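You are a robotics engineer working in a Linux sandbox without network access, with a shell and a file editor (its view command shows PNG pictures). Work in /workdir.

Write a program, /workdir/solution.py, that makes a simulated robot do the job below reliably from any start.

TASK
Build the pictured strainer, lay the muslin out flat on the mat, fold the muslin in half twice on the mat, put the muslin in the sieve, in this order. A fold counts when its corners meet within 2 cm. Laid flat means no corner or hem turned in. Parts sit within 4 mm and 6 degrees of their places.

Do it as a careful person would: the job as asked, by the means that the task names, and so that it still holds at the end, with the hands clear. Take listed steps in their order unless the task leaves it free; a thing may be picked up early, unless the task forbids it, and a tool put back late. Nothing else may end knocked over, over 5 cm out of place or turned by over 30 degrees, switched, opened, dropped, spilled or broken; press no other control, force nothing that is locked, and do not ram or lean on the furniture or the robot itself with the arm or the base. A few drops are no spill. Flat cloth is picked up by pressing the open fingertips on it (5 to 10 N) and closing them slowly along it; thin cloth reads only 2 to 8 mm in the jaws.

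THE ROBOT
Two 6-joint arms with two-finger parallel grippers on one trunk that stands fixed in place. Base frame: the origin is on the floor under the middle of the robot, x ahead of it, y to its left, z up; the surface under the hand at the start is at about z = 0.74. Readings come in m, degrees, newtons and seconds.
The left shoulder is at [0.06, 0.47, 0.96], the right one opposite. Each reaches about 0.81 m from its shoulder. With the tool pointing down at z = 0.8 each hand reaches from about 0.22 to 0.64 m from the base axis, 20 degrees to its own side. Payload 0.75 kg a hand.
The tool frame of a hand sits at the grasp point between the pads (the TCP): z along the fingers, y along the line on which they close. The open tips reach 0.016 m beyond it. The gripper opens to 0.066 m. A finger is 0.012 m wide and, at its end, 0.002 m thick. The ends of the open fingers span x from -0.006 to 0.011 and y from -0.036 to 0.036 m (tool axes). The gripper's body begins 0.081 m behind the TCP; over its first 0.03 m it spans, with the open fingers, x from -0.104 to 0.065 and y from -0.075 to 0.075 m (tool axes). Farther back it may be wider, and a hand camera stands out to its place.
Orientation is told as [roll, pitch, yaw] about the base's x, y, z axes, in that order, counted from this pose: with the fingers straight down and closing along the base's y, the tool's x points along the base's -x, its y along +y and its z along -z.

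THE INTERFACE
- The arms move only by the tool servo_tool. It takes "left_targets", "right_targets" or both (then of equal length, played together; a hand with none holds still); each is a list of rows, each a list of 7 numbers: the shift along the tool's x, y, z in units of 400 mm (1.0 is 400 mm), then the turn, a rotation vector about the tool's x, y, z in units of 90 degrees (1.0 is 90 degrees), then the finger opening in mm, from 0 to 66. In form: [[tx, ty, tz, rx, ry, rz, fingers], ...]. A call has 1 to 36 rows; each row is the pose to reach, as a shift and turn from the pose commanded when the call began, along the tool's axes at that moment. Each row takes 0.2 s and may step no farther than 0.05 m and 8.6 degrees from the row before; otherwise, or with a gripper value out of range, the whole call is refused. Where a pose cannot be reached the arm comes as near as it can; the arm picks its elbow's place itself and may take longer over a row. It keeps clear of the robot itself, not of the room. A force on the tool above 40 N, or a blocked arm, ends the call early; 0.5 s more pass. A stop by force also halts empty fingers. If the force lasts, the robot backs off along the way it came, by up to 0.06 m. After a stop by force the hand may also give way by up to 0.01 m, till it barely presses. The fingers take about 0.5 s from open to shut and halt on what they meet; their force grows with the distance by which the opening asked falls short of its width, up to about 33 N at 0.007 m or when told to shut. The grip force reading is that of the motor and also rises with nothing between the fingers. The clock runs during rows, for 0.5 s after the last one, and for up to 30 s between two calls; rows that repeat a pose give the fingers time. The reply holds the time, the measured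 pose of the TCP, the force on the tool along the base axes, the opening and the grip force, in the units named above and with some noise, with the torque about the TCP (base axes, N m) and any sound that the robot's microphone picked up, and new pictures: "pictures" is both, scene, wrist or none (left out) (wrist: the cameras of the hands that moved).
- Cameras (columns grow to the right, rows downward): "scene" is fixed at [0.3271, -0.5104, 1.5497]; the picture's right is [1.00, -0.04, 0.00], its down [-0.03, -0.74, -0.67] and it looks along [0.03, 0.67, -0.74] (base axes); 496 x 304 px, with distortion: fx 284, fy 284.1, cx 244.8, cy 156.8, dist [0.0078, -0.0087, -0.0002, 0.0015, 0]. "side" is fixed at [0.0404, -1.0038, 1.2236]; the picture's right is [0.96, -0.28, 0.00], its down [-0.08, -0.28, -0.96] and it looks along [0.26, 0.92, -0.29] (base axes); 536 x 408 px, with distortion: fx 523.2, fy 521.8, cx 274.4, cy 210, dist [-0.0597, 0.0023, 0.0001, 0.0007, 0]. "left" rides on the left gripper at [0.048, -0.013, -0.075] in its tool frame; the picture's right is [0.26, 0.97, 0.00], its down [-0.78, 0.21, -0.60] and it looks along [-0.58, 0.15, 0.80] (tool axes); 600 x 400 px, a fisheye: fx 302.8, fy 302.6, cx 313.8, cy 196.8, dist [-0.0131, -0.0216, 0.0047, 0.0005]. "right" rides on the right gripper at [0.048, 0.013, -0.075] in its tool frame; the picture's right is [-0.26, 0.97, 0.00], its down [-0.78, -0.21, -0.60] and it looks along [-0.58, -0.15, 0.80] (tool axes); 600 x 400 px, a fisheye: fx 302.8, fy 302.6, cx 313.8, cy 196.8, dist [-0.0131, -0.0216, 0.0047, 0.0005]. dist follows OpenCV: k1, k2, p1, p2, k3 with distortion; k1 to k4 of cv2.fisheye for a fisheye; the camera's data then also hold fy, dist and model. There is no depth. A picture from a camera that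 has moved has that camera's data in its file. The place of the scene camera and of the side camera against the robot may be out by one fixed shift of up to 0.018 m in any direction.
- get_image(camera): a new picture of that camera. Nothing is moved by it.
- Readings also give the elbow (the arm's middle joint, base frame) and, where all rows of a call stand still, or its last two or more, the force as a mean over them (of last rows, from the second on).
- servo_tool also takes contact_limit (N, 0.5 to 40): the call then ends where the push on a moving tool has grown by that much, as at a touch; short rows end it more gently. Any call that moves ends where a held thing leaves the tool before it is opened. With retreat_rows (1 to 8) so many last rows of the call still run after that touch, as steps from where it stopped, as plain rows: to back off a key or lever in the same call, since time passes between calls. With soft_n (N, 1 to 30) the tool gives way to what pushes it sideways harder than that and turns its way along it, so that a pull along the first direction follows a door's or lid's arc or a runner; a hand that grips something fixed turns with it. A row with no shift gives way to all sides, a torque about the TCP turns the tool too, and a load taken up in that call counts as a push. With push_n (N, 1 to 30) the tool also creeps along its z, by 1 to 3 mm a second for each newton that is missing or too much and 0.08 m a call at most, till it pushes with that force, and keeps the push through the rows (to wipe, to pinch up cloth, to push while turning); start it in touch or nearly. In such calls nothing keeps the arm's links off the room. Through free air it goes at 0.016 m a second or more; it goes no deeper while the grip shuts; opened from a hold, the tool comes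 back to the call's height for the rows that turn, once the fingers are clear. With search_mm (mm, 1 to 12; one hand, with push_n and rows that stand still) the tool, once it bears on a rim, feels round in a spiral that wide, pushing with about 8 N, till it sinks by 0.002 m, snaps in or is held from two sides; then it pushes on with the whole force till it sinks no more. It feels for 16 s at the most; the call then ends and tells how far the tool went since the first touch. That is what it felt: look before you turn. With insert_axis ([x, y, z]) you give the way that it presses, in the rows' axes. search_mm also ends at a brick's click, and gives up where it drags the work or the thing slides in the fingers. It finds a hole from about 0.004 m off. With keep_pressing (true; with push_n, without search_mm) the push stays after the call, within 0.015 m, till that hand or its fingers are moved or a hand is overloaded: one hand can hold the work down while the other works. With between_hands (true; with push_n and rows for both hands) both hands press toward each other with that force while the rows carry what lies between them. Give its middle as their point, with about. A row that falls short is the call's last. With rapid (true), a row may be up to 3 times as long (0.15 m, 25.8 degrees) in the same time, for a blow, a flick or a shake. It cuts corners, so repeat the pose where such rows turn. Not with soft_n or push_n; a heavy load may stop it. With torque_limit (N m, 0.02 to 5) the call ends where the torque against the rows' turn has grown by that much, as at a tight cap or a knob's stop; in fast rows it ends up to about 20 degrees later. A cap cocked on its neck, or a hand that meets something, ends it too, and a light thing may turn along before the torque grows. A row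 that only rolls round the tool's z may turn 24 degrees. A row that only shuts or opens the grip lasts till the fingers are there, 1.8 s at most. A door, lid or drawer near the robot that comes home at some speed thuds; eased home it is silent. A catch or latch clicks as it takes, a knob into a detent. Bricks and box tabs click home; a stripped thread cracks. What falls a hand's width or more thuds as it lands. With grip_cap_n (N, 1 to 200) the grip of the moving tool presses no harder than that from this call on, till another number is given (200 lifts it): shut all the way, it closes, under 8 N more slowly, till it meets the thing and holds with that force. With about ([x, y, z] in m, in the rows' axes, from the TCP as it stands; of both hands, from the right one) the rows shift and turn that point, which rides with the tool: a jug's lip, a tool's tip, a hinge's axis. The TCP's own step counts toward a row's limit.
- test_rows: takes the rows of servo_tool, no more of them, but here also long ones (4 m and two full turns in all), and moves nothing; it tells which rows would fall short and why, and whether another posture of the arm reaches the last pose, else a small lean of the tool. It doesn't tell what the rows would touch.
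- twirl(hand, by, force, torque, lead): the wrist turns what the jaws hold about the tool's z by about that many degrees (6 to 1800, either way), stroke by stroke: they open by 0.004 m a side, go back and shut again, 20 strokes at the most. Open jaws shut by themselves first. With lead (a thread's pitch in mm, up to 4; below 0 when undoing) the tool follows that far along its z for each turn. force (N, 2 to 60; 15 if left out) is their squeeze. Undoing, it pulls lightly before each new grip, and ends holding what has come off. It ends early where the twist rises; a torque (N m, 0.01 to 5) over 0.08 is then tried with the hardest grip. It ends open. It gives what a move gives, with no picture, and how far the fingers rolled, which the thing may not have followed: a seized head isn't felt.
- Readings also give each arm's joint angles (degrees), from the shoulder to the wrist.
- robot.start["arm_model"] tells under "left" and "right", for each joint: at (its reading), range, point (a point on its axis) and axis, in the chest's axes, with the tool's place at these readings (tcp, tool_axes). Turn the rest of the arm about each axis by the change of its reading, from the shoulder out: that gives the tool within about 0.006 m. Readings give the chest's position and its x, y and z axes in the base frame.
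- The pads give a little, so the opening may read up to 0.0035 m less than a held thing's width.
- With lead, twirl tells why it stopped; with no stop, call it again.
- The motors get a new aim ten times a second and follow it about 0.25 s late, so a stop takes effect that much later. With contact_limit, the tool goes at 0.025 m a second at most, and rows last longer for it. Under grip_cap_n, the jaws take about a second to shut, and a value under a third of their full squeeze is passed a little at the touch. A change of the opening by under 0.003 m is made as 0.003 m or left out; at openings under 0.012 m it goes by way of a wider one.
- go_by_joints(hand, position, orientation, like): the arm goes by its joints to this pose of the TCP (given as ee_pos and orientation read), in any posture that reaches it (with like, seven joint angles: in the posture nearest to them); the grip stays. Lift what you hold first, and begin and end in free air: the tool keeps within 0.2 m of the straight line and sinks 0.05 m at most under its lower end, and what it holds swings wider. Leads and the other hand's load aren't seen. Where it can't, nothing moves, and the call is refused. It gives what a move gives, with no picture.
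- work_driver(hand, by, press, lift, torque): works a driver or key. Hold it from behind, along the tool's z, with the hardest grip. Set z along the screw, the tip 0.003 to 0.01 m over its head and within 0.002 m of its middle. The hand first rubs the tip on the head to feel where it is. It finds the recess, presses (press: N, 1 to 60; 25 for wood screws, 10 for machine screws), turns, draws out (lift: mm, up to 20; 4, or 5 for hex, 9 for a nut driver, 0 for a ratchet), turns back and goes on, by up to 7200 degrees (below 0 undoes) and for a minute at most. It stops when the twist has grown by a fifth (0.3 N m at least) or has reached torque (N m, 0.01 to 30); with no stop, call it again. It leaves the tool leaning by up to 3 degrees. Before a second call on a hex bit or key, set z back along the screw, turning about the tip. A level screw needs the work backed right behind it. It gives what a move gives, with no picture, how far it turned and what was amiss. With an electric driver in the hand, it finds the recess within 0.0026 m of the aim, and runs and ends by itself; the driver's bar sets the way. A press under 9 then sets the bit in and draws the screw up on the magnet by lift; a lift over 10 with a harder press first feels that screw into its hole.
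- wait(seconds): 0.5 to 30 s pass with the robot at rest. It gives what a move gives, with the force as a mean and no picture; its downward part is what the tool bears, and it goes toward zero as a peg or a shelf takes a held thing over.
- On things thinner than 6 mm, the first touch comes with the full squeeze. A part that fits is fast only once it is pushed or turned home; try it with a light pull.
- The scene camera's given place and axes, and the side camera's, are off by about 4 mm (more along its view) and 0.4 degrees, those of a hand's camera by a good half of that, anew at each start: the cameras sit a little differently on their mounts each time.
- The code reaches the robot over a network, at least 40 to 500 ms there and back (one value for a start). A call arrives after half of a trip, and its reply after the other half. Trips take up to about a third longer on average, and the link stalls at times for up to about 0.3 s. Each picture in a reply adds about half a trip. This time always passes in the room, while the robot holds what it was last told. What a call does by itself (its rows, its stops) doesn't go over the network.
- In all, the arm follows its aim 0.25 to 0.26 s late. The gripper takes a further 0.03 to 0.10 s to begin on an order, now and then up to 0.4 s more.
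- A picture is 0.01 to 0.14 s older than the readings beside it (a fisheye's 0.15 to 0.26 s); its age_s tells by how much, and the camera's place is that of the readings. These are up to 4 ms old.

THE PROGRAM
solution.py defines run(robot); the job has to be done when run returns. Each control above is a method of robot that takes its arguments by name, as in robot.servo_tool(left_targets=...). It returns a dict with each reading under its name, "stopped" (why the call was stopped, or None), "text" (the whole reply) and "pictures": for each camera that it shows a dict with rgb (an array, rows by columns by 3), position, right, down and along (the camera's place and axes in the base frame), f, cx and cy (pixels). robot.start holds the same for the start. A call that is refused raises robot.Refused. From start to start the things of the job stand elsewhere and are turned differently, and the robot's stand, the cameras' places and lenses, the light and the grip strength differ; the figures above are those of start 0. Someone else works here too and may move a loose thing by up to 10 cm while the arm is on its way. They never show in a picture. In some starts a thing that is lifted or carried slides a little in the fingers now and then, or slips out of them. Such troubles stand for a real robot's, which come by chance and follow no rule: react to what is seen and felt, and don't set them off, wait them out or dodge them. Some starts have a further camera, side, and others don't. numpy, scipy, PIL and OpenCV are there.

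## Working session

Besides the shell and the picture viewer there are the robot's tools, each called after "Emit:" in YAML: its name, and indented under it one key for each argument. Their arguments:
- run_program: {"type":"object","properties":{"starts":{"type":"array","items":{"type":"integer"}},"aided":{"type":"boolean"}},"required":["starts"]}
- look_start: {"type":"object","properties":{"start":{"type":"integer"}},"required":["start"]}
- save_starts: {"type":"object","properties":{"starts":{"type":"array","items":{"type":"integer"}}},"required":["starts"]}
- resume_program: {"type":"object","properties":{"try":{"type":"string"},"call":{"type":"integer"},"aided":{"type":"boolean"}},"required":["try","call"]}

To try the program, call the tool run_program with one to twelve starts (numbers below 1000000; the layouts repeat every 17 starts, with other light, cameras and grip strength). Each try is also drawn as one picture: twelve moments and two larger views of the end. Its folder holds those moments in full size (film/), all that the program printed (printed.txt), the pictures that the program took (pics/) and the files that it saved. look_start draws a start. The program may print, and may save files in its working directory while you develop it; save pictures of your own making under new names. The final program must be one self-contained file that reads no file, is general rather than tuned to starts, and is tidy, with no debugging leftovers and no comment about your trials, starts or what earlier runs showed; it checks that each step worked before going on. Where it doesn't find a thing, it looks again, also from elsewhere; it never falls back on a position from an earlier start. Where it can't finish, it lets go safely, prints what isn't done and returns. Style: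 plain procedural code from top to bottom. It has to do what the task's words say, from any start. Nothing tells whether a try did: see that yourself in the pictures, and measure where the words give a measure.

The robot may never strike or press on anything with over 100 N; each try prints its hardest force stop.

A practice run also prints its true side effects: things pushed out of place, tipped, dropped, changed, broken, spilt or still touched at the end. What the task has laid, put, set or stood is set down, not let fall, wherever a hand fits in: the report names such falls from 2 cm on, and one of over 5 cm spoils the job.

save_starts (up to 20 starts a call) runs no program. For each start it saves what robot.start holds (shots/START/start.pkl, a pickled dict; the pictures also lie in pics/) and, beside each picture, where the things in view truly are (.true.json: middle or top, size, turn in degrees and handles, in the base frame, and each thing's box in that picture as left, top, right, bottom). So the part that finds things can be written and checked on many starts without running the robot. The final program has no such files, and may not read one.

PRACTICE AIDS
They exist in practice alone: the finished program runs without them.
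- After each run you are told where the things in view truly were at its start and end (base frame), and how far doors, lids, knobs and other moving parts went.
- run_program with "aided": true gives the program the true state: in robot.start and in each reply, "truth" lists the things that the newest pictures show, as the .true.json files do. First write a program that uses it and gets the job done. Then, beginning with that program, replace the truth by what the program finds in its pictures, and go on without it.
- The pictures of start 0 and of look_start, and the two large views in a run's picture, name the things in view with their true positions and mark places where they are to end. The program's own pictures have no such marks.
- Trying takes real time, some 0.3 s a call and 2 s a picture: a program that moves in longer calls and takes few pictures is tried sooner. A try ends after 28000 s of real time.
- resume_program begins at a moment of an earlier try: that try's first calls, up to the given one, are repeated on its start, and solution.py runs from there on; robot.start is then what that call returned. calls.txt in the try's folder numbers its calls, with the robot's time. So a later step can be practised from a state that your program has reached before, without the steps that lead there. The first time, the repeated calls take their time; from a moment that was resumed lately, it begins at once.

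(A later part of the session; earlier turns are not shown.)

```bash
cd /workdir && cat src/10_geom.py src/20_arm.py
```

```text
import cv2
import numpy as np

TABLE, TABLE_EDGE = 0.74, 0.222
HANDS = ("left", "right")
SIDES = {"left": 1.0, "right": -1.0}
DOWN = np.diag([-1.0, 1.0, -1.0])
UP = np.array([0.0, 0.0, 1.0])


class GiveUp(Exception):
    """A step cannot be finished."""


# ---------------------------------------------------------------- poses

def rot(vector):
    return cv2.Rodrigues(np.asarray(vector, float))[0]


def rotvec(R):
    skew = np.array([R[2, 1] - R[1, 2], R[0, 2] - R[2, 0], R[1, 0] - R[0, 1]]) / 2
    sine, cosine = np.linalg.norm(skew), (np.trace(R) - 1) / 2
    if cosine < -0.99:
        return cv2.Rodrigues(np.ascontiguousarray(R))[0].ravel()
    return skew * np.arctan2(sine, cosine) / max(sine, 1e-15)


def pose(R=np.eye(3), p=(0, 0, 0)):
    T = np.eye(4)
    T[:3, :3], T[:3, 3] = R, p
    return T


def inv(T):
    return pose(T[:3, :3].T, -T[:3, :3].T @ T[:3, 3])


def apply(T, points):
    return np.asarray(points, float) @ T[:3, :3].T + T[:3, 3]


def from6(v):
    return pose(rot(v[3:]), v[:3])


def to6(T):
    return np.r_[T[:3, 3], rotvec(T[:3, :3])]


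def upright(x, y, z, yaw=0.0):
    return pose(rot(UP * yaw), (x, y, z))


def shifted(T, shift):
    return pose(T[:3, :3], T[:3, 3] + shift)


def raised(T, height):
    return shifted(T, UP * height)


def yaw_of(T):
    return np.arctan2(T[1, 0], T[0, 0])


def wrap(angle, period=2 * np.pi):
    return (angle + period / 2) % period - period / 2


def unit(v):
    return v / (np.linalg.norm(v, axis=-1, keepdims=True) + 1e-12)


def heading(angle):
    return np.array([np.cos(angle), np.sin(angle), 0.0])


def bearing(v):
    return np.arctan2(v[1], v[0])


def tool_axes(yaw=0.0, pitch=0.0, roll=0.0):
    return rot(UP * yaw) @ rot([0, pitch, 0]) @ rot([roll, 0, 0]) @ DOWN


def between(A, B, share):
    turn = rotvec(A[:3, :3].T @ B[:3, :3])
    return pose(A[:3, :3] @ rot(turn * share), A[:3, 3] + (B[:3, 3] - A[:3, 3]) * share)


def spread(*sigmas):
    return np.diag(np.concatenate([np.atleast_1d(s) for s in sigmas]) ** 2.0)


# ---------------------------------------------------------------- arms

JOINTS = [0, 1, 3, 4, 5, 6]
OPEN = 66.0
STIFFNESS = np.degrees([4.2, 4.2, 3.8, 2.2, 2.2, 2.2])


def chain(arm, q):
    """The tool's pose at the joint angles q, and its Jacobian."""
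    T, points, axes = np.eye(4), [], []
    for axis, point, turn in zip(arm["axes"], arm["points"], q - arm["at"]):
        points.append(apply(T, point))
        axes.append(T[:3, :3] @ axis)
        R = rot(axis * turn)
        T = T @ pose(R, point - R @ point)
    T = T @ arm["tool"]
    return T, np.c_[np.cross(axes, T[:3, 3] - np.array(points)), axes].T


def solve_joints(arm, T, q):
    """Joint angles near q that put the tool at T, or None."""
    for _ in range(40):
        now, J = chain(arm, q)
        miss = np.r_[T[:3, 3] - now[:3, 3], rotvec(T[:3, :3] @ now[:3, :3].T)]
        if np.abs(miss).max() < 2e-6:
            return q
        step = np.linalg.solve(J.T @ J + 1e-7 * np.eye(6), J.T @ miss)
        q = q + step * min(1.0, 0.3 / np.abs(step).max())
        q[2] = max(q[2], np.radians(13.0))
    return None


def fresh_joints(arm, T):
    """Joint angles for T with the elbow up and the wrist bent down, or None."""
    side = SIDES[arm["hand"]]
    way = bearing(apply(T, [0, 0, -0.2]) - arm["points"][1])
    roll = wrap(np.arctan2(-T[0, 1], T[1, 1]) - way)
    return solve_joints(arm, T, np.array([-side * way, 0.3, 1.3, 0.0, 1.3, side * roll]))


def reachable(arm, T):
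    q = fresh_joints(arm, T)
    return (q is not None and q[2] > np.radians(30.0) and q[4] > np.radians(15.0)
            and bool(np.all((q > arm["range"][:, 0] + 0.1) & (q < arm["range"][:, 1] - 0.1))))


def within_reach(arm, T):
    """T, drawn toward the shoulder if the arm is too short for it."""
    span = apply(T, [0, 0, -0.2]) - arm["points"][1]
    return shifted(T, -unit(span) * max(np.linalg.norm(span) - 0.598, 0.0))


def new_arm(start, hand):
    model, chest = start["arm_model"][hand], np.array(start["chest position"])
    axes = rot(rotvec(np.array(model["tool_axes"]).T @ DOWN)) @ DOWN
    return {"hand": hand, "at": np.radians(model["at"])[JOINTS], "range": np.radians(model["range"])[JOINTS],
            "axes": unit(np.array(model["axis"])[JOINTS]), "points": np.array(model["point"])[JOINTS] + chest,
            "tool": pose(axes, np.array(model["tcp"]) + chest),
            "trim": np.zeros((2, 6)), "load": 0.0, "grip": OPEN, "lost_aim": True}


def take_readings(w, reply):
    w["reply"] = reply
    for hand in HANDS:
        arm = w[hand]
        roll, pitch, yaw = np.radians(reply[hand + "_orientation"])
        arm["read"] = pose(tool_axes(yaw, pitch, roll), reply[hand + "_ee_pos"])
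        coarse = np.radians(reply[hand + "_joint angles"])[JOINTS]
        fine = solve_joints(arm, arm["read"], coarse)
        arm["q"] = fine if fine is not None and np.abs(fine - coarse).max() < 0.02 else coarse
        arm["opening"] = reply[hand + "_opening"]
        arm["force"] = np.array(reply.get(hand + "_mean force", reply[hand + "_wrist_force"]))


def arm_errors(w, hand, state=None):
    """What the filter holds of an arm: its joints' errors, its camera mount's error, and its height error."""
    own = (w["state"] if state is None else state)[13 * HANDS.index(hand):]
    return own[:6], own[6:12], own[12]


def tool(w, hand, q=None, state=None):
    """Where the tool truly is at these joint readings."""
    joints, _, height = arm_errors(w, hand, state)
    return raised(chain(w[hand], (w[hand]["q"] if q is None else q) + joints)[0], height)


def readings_for(w, hand, T, near):
    """The joint readings at which the tool truly is at T."""
    joints, _, height = arm_errors(w, hand)
    q = solve_joints(w[hand], within_reach(w[hand], raised(T, -height)), near + joints)
    if q is None:
        raise GiveUp("the %s arm cannot reach %s" % (hand, np.round(T[:3, 3], 2)))
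    return q - joints


def reset_aim(w, hand):
    """Stay in place by an absolute command, after which the arm's aim is known again."""
    arm = w[hand]
    q = arm["q"] - softness(arm, arm["q"])[0]
    aim = chain(arm, q)[0]
    R = aim[:3, :3] @ DOWN
    angles = np.degrees([np.arctan2(R[2, 1], R[2, 2]), -np.arcsin(R[2, 0]), np.arctan2(R[1, 0], R[0, 0])])
    try:
        take_readings(w, w["robot"].go_by_joints(hand=hand, position=aim[:3, 3].tolist(), orientation=angles.tolist(),
                                                 like=np.insert(np.degrees(q), 2, 0.0).tolist()))
    except w["robot"].Refused:
        return
    arm["aim"], arm["lost_aim"] = aim, False


def regain_aims(w, hands):
    for hand in hands:
        if w[hand]["lost_aim"]:
            reset_aim(w, hand)


def play(w, aims, grips, **options):
    """Send each hand's list of aims and openings; tell whether they all ran."""
    count = len(next(iter(aims.values())))
    for first in range(0, count, 36):
        rows = {}
        for hand in aims:
            steps = [to6(inv(w[hand]["aim"]) @ T) for T in aims[hand][first:first + 36]]
            rows[hand + "_targets"] = [[*map(float, v[:3] / 0.4), *map(float, v[3:] / (np.pi / 2)), float(g)]
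                                       for v, g in zip(steps, grips[hand][first:])]
        shown = options.get("pictures", "none") if first + 36 >= count else "none"
        reply = w["robot"].servo_tool(**rows, **{**options, "pictures": shown})
        take_readings(w, reply)
        for hand in aims:
            arm = w[hand]
            arm["aim"], arm["grip"] = aims[hand][:first + 36][-1], grips[hand][:first + 36][-1]
            if reply["stopped"] or "push_n" in options or hand + " hand out of reach" in reply["text"]:
                arm["aim"], arm["lost_aim"] = arm["read"], True
            if reply["stopped"]:
                arm["grip"] = grips[hand][0]
        if reply["stopped"]:
            return False
    return True


def split_turn(arm, T):
    """A tool's lean as a rotation vector, and its yaw counted from the way that the arm reaches out."""
    lean = unit(np.cross(-UP, T[:3, 2])) * np.arccos(np.clip(-T[2, 2], -1, 1))
    R, way = rot(-lean) @ T[:3, :3], bearing(apply(T, [0, 0, -0.2]) - arm["points"][1])
    return np.r_[lean[:2], way + wrap(np.arctan2(-R[0, 1], R[1, 1]) - way)]


def turn_between(arm, A, B):
    return np.linalg.norm(split_turn(arm, B) - split_turn(arm, A))


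def swung(arm, A, B, share):
    """A pose on the way from A to B, turning the way round that the wrist allows."""
    turn = split_turn(arm, A) * (1 - share) + split_turn(arm, B) * share
    return pose(rot([turn[0], turn[1], 0.0]) @ tool_axes(turn[2]), A[:3, 3] + (B[:3, 3] - A[:3, 3]) * share)


def lay_path(w, starts, goals, step):
    """Cut the straight lines through each hand's goals into rows, the same number for all hands."""
    paths = {hand: [starts[hand]] for hand in goals}
    for leg in range(len(next(iter(goals.values())))):
        ends = {hand: (paths[hand][-1], goals[hand][leg]) for hand in goals}
        count = max(max(np.linalg.norm(B[:3, 3] - A[:3, 3]) / step, turn_between(w[hand], A, B) / min(0.125, step * 6))
                    for hand, (A, B) in ends.items())
        count = max(int(np.ceil(count)), 1)
        for hand, (A, B) in ends.items():
            paths[hand] += [swung(w[hand], A, B, k / count) for k in range(1, count + 1)]
    for path in paths.values():
        path.insert(-1, between(path[-2], path[-1], 0.7))
    return paths


def softness(arm, q):
    """How far each joint sags under gravity, and how far it trails its aim because of friction."""
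    shoulder, elbow, wrist = -chain(arm, q)[1][2, [1, 2, 4]]
    torque = 19.1 * shoulder - 7.6 * elbow - 7.2 * wrist + arm["load"] * shoulder
    sag = np.array([0.0, 0.1 + 0.19 * torque, 0.25, 0.0, 0.05, 0.0])
    drag = np.array([0.12, 0.48 + 0.096 * abs(torque), 0.46, 0.08, 0.26, 0.11])
    return np.radians(sag), np.radians(drag)


def lead_friction(w, hand, path, force):
    """Aims that make the joints follow the path in spite of their friction, and the ways they turn last."""
    arm = w[hand]
    q, slack, way, angles, ways = arm["q"], arm["q"], np.zeros(6), [], []
    for T in path:
        q = readings_for(w, hand, T, q)
        moving = np.abs(q - slack) > 0.001
        way = np.where(moving, np.sign(q - slack), way)
        slack = np.where(moving, q - way * 0.001, slack)
        angles.append(q)
        ways.append(way)
    ways[0] = ways[1]
    aims = []
    for q, turning in zip(angles + [angles[-1]] * 2, ways + [way, 0 * way]):
        sag, drag = softness(arm, q)
        trim = arm["trim"].mean(0) + turning * (arm["trim"][1] - arm["trim"][0]) / 2
        push = force @ chain(arm, q)[1][:3] / STIFFNESS
        aims.append(chain(arm, q - sag + turning * drag + trim + push)[0])
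    return aims, angles[-1], way


def pressing_aim(arm, q, force):
    """The aim that makes the tool, when it rests on something at the joint readings q, bear down with this force."""
    sag, drag = softness(arm, q)
    torques = -force * chain(arm, q)[1][2]
    return chain(arm, q - sag + torques / STIFFNESS + 0.5 * drag * (np.arange(6) == 1))[0]


def within_row_limits(w, aims):
    """Put in extra rows wherever a step is too long for one."""
    out = {hand: [w[hand]["aim"]] for hand in aims}
    for row in range(len(next(iter(aims.values())))):
        sizes = [to6(inv(out[hand][-1]) @ aims[hand][row]) for hand in aims]
        count = 1 + int(max(max(np.linalg.norm(v[:3]) / 0.048, np.linalg.norm(v[3:]) / 0.145) for v in sizes))
        for hand in aims:
            last = out[hand][-1]
            out[hand] += [between(last, aims[hand][row], k / count) for k in range(1, count + 1)]
    return {hand: rows[1:] for hand, rows in out.items()}


def move_hands(w, goals, step=0.035, grip=None, learn=False, forces=None, **options):
    """Move the tools along straight lines through their goals; tell whether the move ran to its end.

    `grip` is one opening, or each hand's openings in the last rows; `forces` is what each hand exerts on the way."""
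    paths = lay_path(w, {hand: tool(w, hand) for hand in goals}, goals, step)
    plans = {hand: lead_friction(w, hand, paths[hand], forces[hand] if forces else np.zeros(3)) for hand in goals}
    aims = within_row_limits(w, {hand: plans[hand][0] for hand in goals})
    lasts = grip if isinstance(grip, dict) else {hand: [w[hand]["grip"] if grip is None else grip] for hand in goals}
    grips = {hand: ([lasts[hand][0]] * len(aims[hand]) + lasts[hand])[-len(aims[hand]):] for hand in goals}
    done = play(w, aims, grips, **options)
    for hand, (_, wanted, way) in plans.items():
        arm = w[hand]
        if done and learn and not arm["lost_aim"]:
            limit = 0.6 * softness(arm, wanted)[1] + 0.001
            arm["trim"] = np.clip(arm["trim"] + 0.5 * (wanted - arm["q"]) * np.array([way < 0, way > 0]), -limit, limit)
    return done


def move(w, hand, *goals, **options):
    return move_hands(w, {hand: list(goals)}, **options)


def miss_of(w, hand, goal, point=(0, 0, 0)):
    """How far a point that rides with the tool is from its goal."""
    return apply(tool(w, hand), point) - apply(goal, point)


def settle(w, hand, goal, tolerance=0.001, point=(0, 0, 0), tries=4, **options):
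    """Creep to the goal in free air until the readings agree with it."""
    for _ in range(tries):
        miss = miss_of(w, hand, goal, point)
        if np.linalg.norm(miss * [1, 1, 0.5]) < tolerance:
            return True
        move(w, hand, goal, step=0.008, learn=True, **options)
    return False


def set_grips(w, hands, opening, **options):
    """Change the opening while the arms stand still."""
    return play(w, {hand: [w[hand]["aim"]] * 2 for hand in hands}, dict.fromkeys(hands, [opening] * 2), **options)
```

```bash
cd /workdir && cat src/30_vision.py src/35_filter.py
```

```text
# ---------------------------------------------------------------- cameras

FINGER = np.array([[0.009, 0, 0.014], [0.009, 0.002, 0.014], [-0.004, 0, 0.016], [-0.004, 0.002, 0.016],
                   [0.021, 0.022, -0.041], [0.019, 0, -0.041], [-0.014, 0, -0.058], [-0.012, 0, -0.068],
                   [-0.012, 0.022, -0.068], [0.02, 0.022, -0.068]])
KNUCKLE = np.array([[0.0155 + 0.014 * np.cos(a), y, -0.055 + 0.014 * np.sin(a)]
                    for a in np.arange(12) * np.pi / 6 for y in (0, 0.024)]
                   + [[x, y, -0.072] for x in (-0.01, 0.026) for y in (0, 0.03)])


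def project(view, points):
    """Pixels of points given in the frame of a fisheye camera."""
    radius = np.hypot(points[..., 0], points[..., 1]) + 1e-12
    angle, k = np.minimum(np.arctan2(radius, points[..., 2]), 1.5), view["dist"]
    square = angle * angle
    scale = angle * (1 + square * (k[0] + square * (k[1] + square * (k[2] + square * k[3])))) / radius
    return np.stack([view["f"] * scale * points[..., 0] + view["cx"],
                     view["fy"] * scale * points[..., 1] + view["cy"]], -1)


def pixels(view, points):
    """Pixels of points given in the base frame."""
    return project(view, apply(inv(view["camera"]), points))


def sight_lines(view, uv):
    """Directions, in the base frame, in which pixels look."""
    x, y = (uv[..., 0] - view["cx"]) / view["f"], (uv[..., 1] - view["cy"]) / view["fy"]
    radius, k = np.hypot(x, y) + 1e-12, view["dist"]
    angle = radius
    for _ in range(6):
        angle = radius / (1 + k[0] * angle ** 2 + k[1] * angle ** 4 + k[2] * angle ** 6 + k[3] * angle ** 8)
    local = np.stack([np.sin(angle) * x / radius, np.sin(angle) * y / radius, np.cos(angle)], -1)
    return local @ view["camera"][:3, :3].T


def sample(image, uv, how=cv2.INTER_LINEAR):
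    uv = uv.astype(np.float32)
    return cv2.remap(image, uv[..., 0], uv[..., 1], how)


def disc(radius):
    return cv2.getStructuringElement(cv2.MORPH_ELLIPSE, (2 * radius + 1, 2 * radius + 1))


def hide(view, points, margin=3):
    """Mark the convex body with these corners (camera frame) as blocking the view."""
    i, j = np.triu_indices(len(points), 1)
    dense = np.vstack([points[i] + (points[j] - points[i]) * share for share in np.linspace(0, 1, 7)])
    dense = dense[dense[:, 2] > 0.1 * np.linalg.norm(dense, axis=1)]
    if len(dense) > 2:
        blocked = np.zeros_like(view["free"])
        cv2.fillConvexPoly(blocked, cv2.convexHull(project(view, dense).astype(np.int32)), 1)
        view["free"][cv2.dilate(blocked, disc(margin)) > 0] = 0


def mount(w, hand, state=None):
    """The pose of a hand's camera in its tool frame."""
    return w[hand]["mount"] @ from6(arm_errors(w, hand, state)[1])


def camera_pose(w, view, state=None):
    return tool(w, view["hand"], view["q"], state) @ mount(w, view["hand"], state)


def make_view(w, hand, picture):
    """A hand camera's picture with its pose and the mask of what the fingers leave free."""
    view = dict(picture, hand=hand, q=w[hand]["q"], opening=w[hand]["opening"])
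    view["smooth"] = cv2.GaussianBlur(picture["rgb"].astype(np.float32), (0, 0), 0.7)
    rows, columns = np.indices(picture["rgb"].shape[:2])
    view["free"] = (np.hypot(columns - view["cx"], rows - view["cy"]) < view["f"]).astype(np.uint8)
    view["camera"] = camera_pose(w, view)
    for side in (-1, 1):
        for body in (FINGER, KNUCKLE):
            hide(view, apply(inv(mount(w, hand)), (body + [0, view["opening"] / 2, 0]) * [1, side, 1]), 5)
    return view


def look(w, hand):
    return make_view(w, hand, w["robot"].get_image(camera=hand)["pictures"][hand])


def viewpoint(w, hand, target, distance, yaw=0.0, pitch=0.3, roll=0.0, ahead=0.33):
    """The tool's pose from which its camera sees the target this far off, a little ahead of the fingertips."""
    R = tool_axes(yaw, pitch, roll)
    in_tool = w[hand]["mount"][:3, 3] + distance * np.array([-np.sin(ahead), 0.0, np.cos(ahead)])
    return pose(R, np.asarray(target, float) - R @ (in_tool * [1, 0, 1]))


# ---------------------------------------------------------------- outlines
# An outline is an array of rows: a point, the tangent there (counter-clockwise round the thing,
# as the camera sees it), and the way in which the colour changes outward (zero for any way).

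ANY, BRIGHTER = np.zeros(3), np.ones(3) / 3 ** 0.5
BLUER = np.array([-1.0, 0.0, 1.0]) / 2 ** 0.5
GREENER = np.array([-1.0, 2.0, -1.0]) / 6 ** 0.5


def line(a, b, colour, step=0.005):
    a, b = np.asarray(a, float), np.asarray(b, float)
    count = max(int(np.linalg.norm(b - a) / step), 2)
    share = (np.arange(count)[:, None] + 0.5) / count
    return np.c_[a + share * (b - a), np.tile(unit(b - a), (count, 1)), np.tile(colour, (count, 1))]


def circle(middle, radius, colour, count=24):
    angle = (np.arange(count) + 0.5) * 2 * np.pi / count
    out = np.c_[np.cos(angle), np.sin(angle), np.zeros(count)]
    return np.c_[np.asarray(middle) + radius * out, np.cross(UP, out), np.tile(colour, (count, 1))]


def facing(outline, eye):
    """Which points of a level outline have their outer side turned to the eye."""
    return (np.cross(outline[:, 3:6], UP) * (eye - outline[:, :3])).sum(1) > 0


def rectangle(half_x, half_y, z, colour, step=0.005):
    corners = np.array([[half_x, half_y, z], [-half_x, half_y, z], [-half_x, -half_y, z], [half_x, -half_y, z]])
    return np.vstack([line(corners[k - 1], corners[k], colour, step) for k in range(4)])


def silhouette(top, height, eye):
    """The outline of an upright solid with this top edge: its foot on the near side, its top on the far."""
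    outline = top.copy()
    outline[facing(top, eye), 2] -= height
    return outline


def flanks(radius, low, high, eye, colour, step=0.003):
    """The two straight edges of an upright cylinder's outline."""
    spread_angle = np.arccos(min(radius / np.hypot(eye[0], eye[1]), 1.0))
    right, left = (radius * heading(bearing(eye) + side * spread_angle) for side in (1, -1))
    return np.vstack([line(right + UP * low, right + UP * high, colour, step),
                      line(left + UP * high, left + UP * low, colour, step)])


def find_edges(view, T, outline, reach):
    """Look for each outline point's edge up to `reach` pixels across it; T puts the outline in the camera frame."""
    points = apply(T, outline[:, :3])
    uv = project(view, points)
    along = unit(project(view, points + 1e-4 * outline[:, 3:6] @ T[:3, :3].T) - uv)
    out = along[:, ::-1] * [-1, 1]
    offsets = np.arange(-reach - 1, reach + 1.1, 0.5)
    grid = uv[:, None] + offsets[None, :, None] * out[:, None]
    profile = sum(sample(view["smooth"], grid + k * along[:, None], cv2.INTER_CUBIC) for k in (-1, 0, 1)) / 3
    free = sample(view["free"], grid, cv2.INTER_NEAREST) > 0
    change = profile[:, 2:] - profile[:, :-2]
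    strength = np.where(outline[:, 6:].any(1)[:, None], (change * outline[:, None, 6:]).sum(2),
                        np.linalg.norm(change, axis=2))
    before, here, after = strength[:, :-2], strength[:, 1:-1], strength[:, 2:]
    offsets = offsets[2:-2]
    peaks = (here > before) & (here >= after) & (here > 3.0) & free[:, :-4] & free[:, 4:]
    score = np.sqrt(np.abs(here)) * peaks * np.exp(-0.5 * (offsets / reach) ** 2)
    best = np.arange(len(uv)), score.argmax(1)
    offset = offsets[best[1]] + 0.25 * (before - after)[best] / np.minimum((before - 2 * here + after)[best], -1e-6)
    seen = free[:, free.shape[1] // 2] & (points[:, 2] > 0)
    return uv + offset[:, None] * out, out, seen & (score[best] > 0), seen


def fit_outline(view, guess, shape, doubt, reaches):
    """Fit a thing's pose in the camera frame to the picture's edges, given a guess and its covariance."""
    T, prior = guess, np.linalg.inv(doubt)
    information, error, seen = np.zeros((6, 6)), np.zeros(0), np.zeros(0)
    for reach in reaches:
        outline = shape(inv(T)[:3, 3])
        edge, out, found, seen = find_edges(view, T, outline, reach)

        def errors(trial):
            return ((project(view, apply(trial, outline[found, :3])) - edge[found]) * out[found]).sum(1)

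        for _ in range(3):
            error = errors(T)
            J = np.stack([(errors(T @ from6(d * 1e-6)) - error) / 1e-6 for d in np.eye(6)], 1)
            weight = 1 / (1 + (error / (0.25 * reach)) ** 2) / (0.35 * reach) ** 2
            information = J.T @ (J * weight[:, None])
            T = T @ from6(-np.linalg.solve(information + prior, J.T @ (weight * error) + prior @ to6(inv(guess) @ T)))
        error = errors(T)
    hits = int((np.abs(error) < 0.8).sum())
    return {"pose": T, "information": information, "hits": hits, "share": hits / max(seen.sum(), 1)}


# ---------------------------------------------------------------- calibration
# One Kalman filter holds, for each arm, its six joint errors, the error of its camera's mount
# and that of its height over the table, and for each thing that stands upright its place (x, y, z of its top) and its turn.

ARM_DOUBT = np.r_[np.radians([0.8, 0.8, 0.8, 2.0, 2.0, 2.0]), [0.003] * 3, np.radians([0.3] * 3), 0.008]
JITTER = spread([0.0004] * 3, np.radians([0.1] * 3))


def new_world(robot):
    start = robot.start
    w = {"robot": robot, "state": np.zeros(26), "doubt": spread(ARM_DOUBT, ARM_DOUBT), "slots": {}, "blocks": {}}
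    for hand in HANDS:
        w[hand] = new_arm(start, hand)
    take_readings(w, start)
    for hand in HANDS:
        picture = start["pictures"][hand]
        left, _, right = np.linalg.svd(np.c_[picture["right"], picture["down"], picture["along"]])
        w[hand]["mount"] = inv(w[hand]["read"]) @ pose(left @ right, picture["position"])
        w[hand]["aim"] = w[hand]["read"]
    return w


def place_of(w, name, state=None):
    first = w["slots"][name]
    return upright(*(w["state"] if state is None else state)[first:first + 4])


def assume(w, name, T, across=0.015, height=0.0004, turn=0.1):
    """Start afresh with a thing at about this pose."""
    if name not in w["slots"]:
        w["slots"][name] = len(w["state"])
        w["state"], w["doubt"] = np.pad(w["state"], (0, 4)), np.pad(w["doubt"], (0, 4))
    own = slice(w["slots"][name], w["slots"][name] + 4)
    w["state"][own] = [*T[:3, 3], yaw_of(T)]
    w["doubt"][own, :] = w["doubt"][:, own] = 0
    w["doubt"][own, own] = spread([across, across, height, turn])


def loosen(w, name, across, turn):
    """Allow for a thing having been nudged."""
    own = slice(w["slots"][name], w["slots"][name] + 4)
    w["doubt"][own, own] += spread([across, across, 0.0, turn])


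def linearise(w, view, predict, state):
    """A predicted pose in the camera frame, how it changes with the state, and its scatter from picture to picture."""
    T = predict(state)
    J = np.zeros((6, len(state)))
    first = 13 * HANDS.index(view["hand"])
    for k in [*range(first, first + 13), *range(26, len(state))]:
        nudged = state.copy()
        nudged[k] += 1e-6
        J[:, k] = to6(inv(T) @ predict(nudged)) / 1e-6
    in_tool = mount(w, view["hand"], state) @ T
    wrist = pose(p=(0, 0, -0.1))
    G = np.stack([to6(inv(in_tool) @ wrist @ from6(d * 1e-6) @ inv(wrist) @ in_tool) / 1e-6 for d in np.eye(6)], 1)
    return T, J, G @ JITTER @ G.T


def reaches_for(view, T, doubt, shape):
    """Search widths in pixels, from what the doubt allows down to a fine one."""
    points = shape(inv(T)[:3, 3])[::7, :3]
    root = np.linalg.cholesky(doubt + 1e-14 * np.eye(6))
    shifts = [project(view, apply(T @ from6(column), points)) - project(view, apply(T, points)) for column in root.T]
    width = 2.5 * np.median(np.sqrt(sum((shift ** 2).sum(1) for shift in shifts)))
    return [reach for reach in (18, 12, 8, 5) if reach < 1.5 * width] + [4, 3, 2, 2]


def absorb(w, view, predict, fit, scattered=True):
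    """Update the filter with a fitted pose, unless it is too far from what was expected."""
    state = w["state"].copy()
    for _ in range(3):
        T, J, scatter = linearise(w, view, predict, state)
        weight = fit["information"] @ np.linalg.inv(np.eye(6) + scattered * scatter @ fit["information"])
        weight = weight @ np.linalg.inv(np.eye(6) + J @ w["doubt"] @ J.T @ weight)
        surprise = to6(inv(T) @ fit["pose"]) + J @ (state - w["state"])
        gain = w["doubt"] @ J.T @ weight
        state = w["state"] + gain @ surprise
    fit["surprise"] = float(surprise @ weight @ surprise)
    if fit["surprise"] > 45:
        return False
    doubt = w["doubt"] - gain @ J @ w["doubt"]
    w["state"], w["doubt"] = state, (doubt + doubt.T) / 2
    view["camera"] = camera_pose(w, view)
    return True


def observe(w, view, name, shape, share=0.6, hits=25):
    """Fit an upright thing where it is expected in the view, and learn from it; tell whether it was there."""
    def predict(state):
        return inv(camera_pose(w, view, state)) @ place_of(w, name, state)

    guess, J, scatter = linearise(w, view, predict, w["state"])
    doubt = J @ w["doubt"] @ J.T + scatter
    fit = fit_outline(view, guess, shape, doubt, reaches_for(view, guess, doubt, shape))
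    good = fit["share"] >= share and fit["hits"] >= hits and absorb(w, view, predict, fit)
    w["last_fit"] = fit  # DEV
    print("observe", name, view["hand"], good, fit["hits"], round(fit["share"], 2), round(fit.get("surprise", -1), 1), w["state"][w["slots"][name]:][:4])  # DEV
    return good
```

```bash
cd /workdir && cat src/40_space.py src/45_map.py
```

```text
# ---------------------------------------------------------------- room to move

TIP = np.array([0.002, 0.0, 0.015])
HAND_BALLS = np.array([[0.003, 0, -0.015, 0.016], [0.003, -0.02, -0.05, 0.024], [0.003, 0.02, -0.05, 0.024],
                       [0, -0.052, -0.088, 0.028], [0, 0, -0.088, 0.03], [0, 0.052, -0.088, 0.028],
                       [0.045, 0, -0.086, 0.024], [-0.05, 0, -0.13, 0.026], [-0.092, 0, -0.122, 0.03],
                       [0, 0, -0.13, 0.042], [0, 0, -0.17, 0.04], [0, 0, -0.2, 0.04]])


def at_tip(R, point):
    """The tool's pose with these axes and its fingertips at the point."""
    return pose(R, np.asarray(point, float) - R @ TIP)


def tip_of(T):
    return apply(T, TIP)


def leaning(yaw, way, lean):
    """Tool axes with the fingers pointing down and, by the angle `lean`, toward the bearing `way`."""
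    return rot(heading(way - np.pi / 2) * lean) @ tool_axes(yaw)


def outward(w, hand, point):
    return bearing(np.asarray(point) - w[hand]["points"][1])


def arm_balls(w, hand, T):
    """Balls (x, y, z, radius) that cover the hand at T and its forearm."""
    shoulder, wrist = w[hand]["points"][1], apply(T, [0, 0, -0.2])
    span = wrist - shoulder
    rise = np.sqrt(max(0.303 ** 2 - span @ span / 4, 0.0))
    elbow = shoulder + span / 2 + rise * unit(UP - unit(span) * unit(span)[2])
    forearm = wrist + np.linspace(0.15, 1.0, 6)[:, None] * (elbow - wrist)
    return np.vstack([np.c_[apply(T, HAND_BALLS[:, :3]), HAND_BALLS[:, 3]], np.c_[forearm, np.full(6, 0.045)]])


def room_left(balls, blocks):
    """The least gap between the balls and upright blocks, each given as (pose of its top, half length, half width)."""
    gaps = [balls[3:, 2] - balls[3:, 3] - TABLE]
    for top, half_x, half_y in blocks:
        local = apply(inv(top), balls[:, :3])
        beyond = np.c_[np.abs(local[:, :2]) - [half_x, half_y], local[:, 2]]
        gaps.append(np.linalg.norm(np.maximum(beyond, 0), axis=1) - balls[:, 3])
    return min(gap.min() for gap in gaps)


def gap_between(a, b):
    return (np.linalg.norm(a[:, None, :3] - b[None, :, :3], axis=2) - a[:, None, 3] - b[None, :, 3]).min()


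def fits(w, hand, T, margin=0.012):
    """Whether the arm can hold the tool at T with joints to spare, clear of what stands on the table."""
    if np.linalg.norm(apply(T, [0, 0, -0.2]) - w[hand]["points"][1]) > 0.585:
        return False
    return room_left(arm_balls(w, hand, T), w["blocks"].values()) > margin and reachable(w[hand], T)


def hold_pose(w, hand, point, yaw, blocks=True):
    """The most upright pose that fits with the fingertips at the point and this yaw, or None."""
    way = outward(w, hand, point)
    for lean in np.radians(np.arange(0, 66, 5)):
        for turn in (0.0, np.pi, 0.8, -0.8, 2.3, -2.3) if 0 < lean < 0.55 else (0.0,):
            T = at_tip(leaning(yaw, way + turn, lean), point)
            if fits(w, hand, T, 0.012 if blocks else -1.0):
                return T
    return None


def watch_pose(w, hand, target, turn, distance, least=0.0, ahead=0.3):
    """A pose that fits, from which the hand's camera looks down on the target as steeply as it can."""
    way = outward(w, hand, target)
    in_tool = w[hand]["mount"][:3, 3] + distance * np.array([-np.sin(ahead), 0.0, np.cos(ahead)])
    for lean in np.arange(least, 1.1, 0.07):
        R = rot(heading(way - np.pi / 2) * lean) @ tool_axes(way + turn, ahead)
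        T = pose(R, np.asarray(target, float) - R @ in_tool)
        if fits(w, hand, T, 0.03):
            return T
    return None


def park(w, hand):
    return pose(tool_axes(-SIDES[hand] * 1.3, -0.2), [0.32, SIDES[hand] * 0.33, 1.05])


def clearance(w, poses):
    """The least gap that the hands, at these poses or where they are, leave to each other and to what stands there."""
    balls = [arm_balls(w, hand, poses[hand] if hand in poses else tool(w, hand)) for hand in HANDS]
    return min(gap_between(*balls), *(room_left(own, w["blocks"].values()) for own in balls))


def tightest(w, starts, route):
    paths, still = lay_path(w, starts, route, 0.04), {hand: tool(w, hand) for hand in HANDS}
    return min(clearance(w, {**still, **dict(zip(paths, poses))}) for poses in zip(*paths.values()))


def travel(w, goals, then=None, **options):
    """Take the hands to their goals through free air, by a detour if the straight way is too tight."""
    regain_aims(w, goals)
    starts = {hand: tool(w, hand) for hand in goals}
    enough, routes = min(0.02, clearance(w, goals) - 0.002, clearance(w, starts) - 0.002), []
    for aside, up in ((0, 0), (0.04, 0), (0, 0.06), (0.08, 0), (0.06, 0.08), (0.12, 0.04), (0, 0.16), (0.12, 0.16)):
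        route = {hand: [shifted(T, [0, SIDES[hand] * aside, up]) for T in (starts[hand], goal) if aside or up] + [goal]
                 for hand, goal in goals.items()}
        routes.append((tightest(w, starts, route), route))
        if routes[-1][0] >= enough:
            break
    route = max(routes, key=lambda pair: pair[0])[1]
    if max(r[0] for r in routes) < enough: print("TIGHT", max(r[0] for r in routes))  # DEV
    return move_hands(w, {hand: route[hand] + (then[hand] if then else []) for hand in goals}, **{"step": 0.042, **options})


def learn_touch(w, hand, height, doubt=0.0007):
    """Update the filter with the fingertips being at this height."""
    def tip_height(state):
        return tip_of(tool(w, hand, state=state))[2]

    J = np.array([tip_height(w["state"] + 1e-6 * d) - tip_height(w["state"]) for d in np.eye(len(w["state"]))]) / 1e-6
    gain = w["doubt"] @ J / (J @ w["doubt"] @ J + doubt ** 2)
    print("touch", hand, (tip_height(w["state"]) - height) * 1e3, np.sqrt(J @ w["doubt"] @ J) * 1e3)  # DEV
    w["state"] = w["state"] + gain * (height - tip_height(w["state"]))
    w["doubt"] = w["doubt"] - np.outer(gain, J @ w["doubt"])


def press(w, force, openings):
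    """Bear down with this force where the tools are, while each hand's fingers take its openings."""
    aims = within_row_limits(w, {hand: [pressing_aim(w[hand], w[hand]["q"], force)] * len(own) for hand, own in openings.items()})
    return play(w, aims, {hand: [own[0]] * (len(aims[hand]) - len(own)) + own for hand, own in openings.items()})


def watch(w, poses):
    """Go to these poses with open fingers and take a view from each."""
    if not travel(w, poses, grip=OPEN, pictures="wrist"):
        rise(w, poses, 0.06)
        travel(w, poses, grip=OPEN, pictures="wrist")
    pictures = w["reply"]["pictures"]
    return [make_view(w, hand, pictures[hand]) if hand in pictures else look(w, hand) for hand in poses]


def rise(w, hands, height, **options):
    return move_hands(w, {hand: [raised(tool(w, hand), height)] for hand in hands}, **options)


def touch_down(w, poses):
    """Lower the tools to these poses, and on by small steps until something holds them back."""
    goals = {hand: raised(T, -0.003) for hand, T in poses.items()}
    for _ in range(8):
        move_hands(w, {hand: [T] for hand, T in goals.items()}, step=0.005)
        print("down", *[(h, round(miss_of(w, h, T, TIP)[2] * 1e3, 1), w[h]["force"][2]) for h, T in goals.items()])  # DEV
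        goals = {hand: raised(T, -0.004) for hand, T in goals.items() if miss_of(w, hand, T, TIP)[2] < 0.002}
        if not goals:
            break


def feel_height(w, spots, height):
    """Touch a bare surface of known height with the shut fingertips, to learn where these are."""
    travel(w, {hand: raised(T, 0.07) for hand, T in spots.items()}, {hand: [raised(T, 0.018)] for hand, T in spots.items()},
           grip=0.0, learn=True)
    touch_down(w, {hand: raised(T, 0.009) for hand, T in spots.items()})
    press(w, 6.0, dict.fromkeys(spots, [0.0] * 2))
    for hand in spots:
        learn_touch(w, hand, height)
    rise(w, spots, 0.07)


# ---------------------------------------------------------------- the table from above
# A map is an array over the table: its rows run along x and its columns along y.

CELL = 0.0015
MAP_START, MAP_END = np.array([0.18, -0.48]), np.array([0.78, 0.86])
MAP_XY = np.stack(np.meshgrid(*map(np.arange, MAP_START, MAP_END, [CELL, CELL]), indexing="ij"), -1)


def overhead(view, z):
    """The view's colours laid on the map at height z, and which cells it sees."""
    coarse = MAP_START + CELL * (np.stack(np.indices(-(-np.array(MAP_XY.shape[:2]) // 4)), -1) * 4 + 1.5)
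    local = apply(inv(view["camera"]), np.dstack([coarse, np.full(coarse.shape[:2], z)]))
    uv = cv2.resize(project(view, local), None, fx=4, fy=4)[:MAP_XY.shape[0], :MAP_XY.shape[1]]
    near = np.linalg.norm(MAP_XY - view["camera"][:2, 3], axis=2) < 2.0 * (view["camera"][2, 3] - z)
    return sample(view["smooth"], uv), (sample(view["free"], uv, cv2.INTER_NEAREST) > 0) & near


def covered(T, half_x, half_y):
    """The cells inside a rectangle."""
    local = (MAP_XY - T[:2, 3]) @ T[:2, :2]
    return (np.abs(local[..., 0]) < half_x) & (np.abs(local[..., 1]) < half_y)


def tidy(mask, opening=2, closing=2):
    mask = cv2.morphologyEx(mask.astype(np.uint8), cv2.MORPH_OPEN, disc(opening))
    return cv2.morphologyEx(mask, cv2.MORPH_CLOSE, disc(closing))


def patches(mask):
    """The outlines of a map's patches, counter-clockwise and in metres, largest first, each with its area."""
    found = []
    for contour in cv2.findContours(mask.astype(np.uint8), cv2.RETR_EXTERNAL, cv2.CHAIN_APPROX_NONE)[0]:
        points = MAP_START + CELL * contour[:, 0, ::-1]
        area = cv2.contourArea(points.astype(np.float32), True)
        found.append((abs(area), points if area > 0 else points[::-1]))
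    return sorted(found, key=lambda patch: -patch[0])


def hide_surroundings(w, view):
    """Mask the other arm and the things that stand on the table."""
    to_camera = inv(view["camera"])
    other = HANDS[1 - HANDS.index(view["hand"])]
    for *middle, radius in arm_balls(w, other, tool(w, other)):
        hide(view, apply(to_camera, middle + 1.4 * radius * np.vstack([np.eye(3), -np.eye(3)])))
    for top, half_x, half_y in w["blocks"].values():
        corners = [[x, y, z] for x in (-half_x, half_x) for y in (-half_y, half_y) for z in (0, TABLE - top[2, 3])]
        hide(view, apply(to_camera @ top, corners))
```

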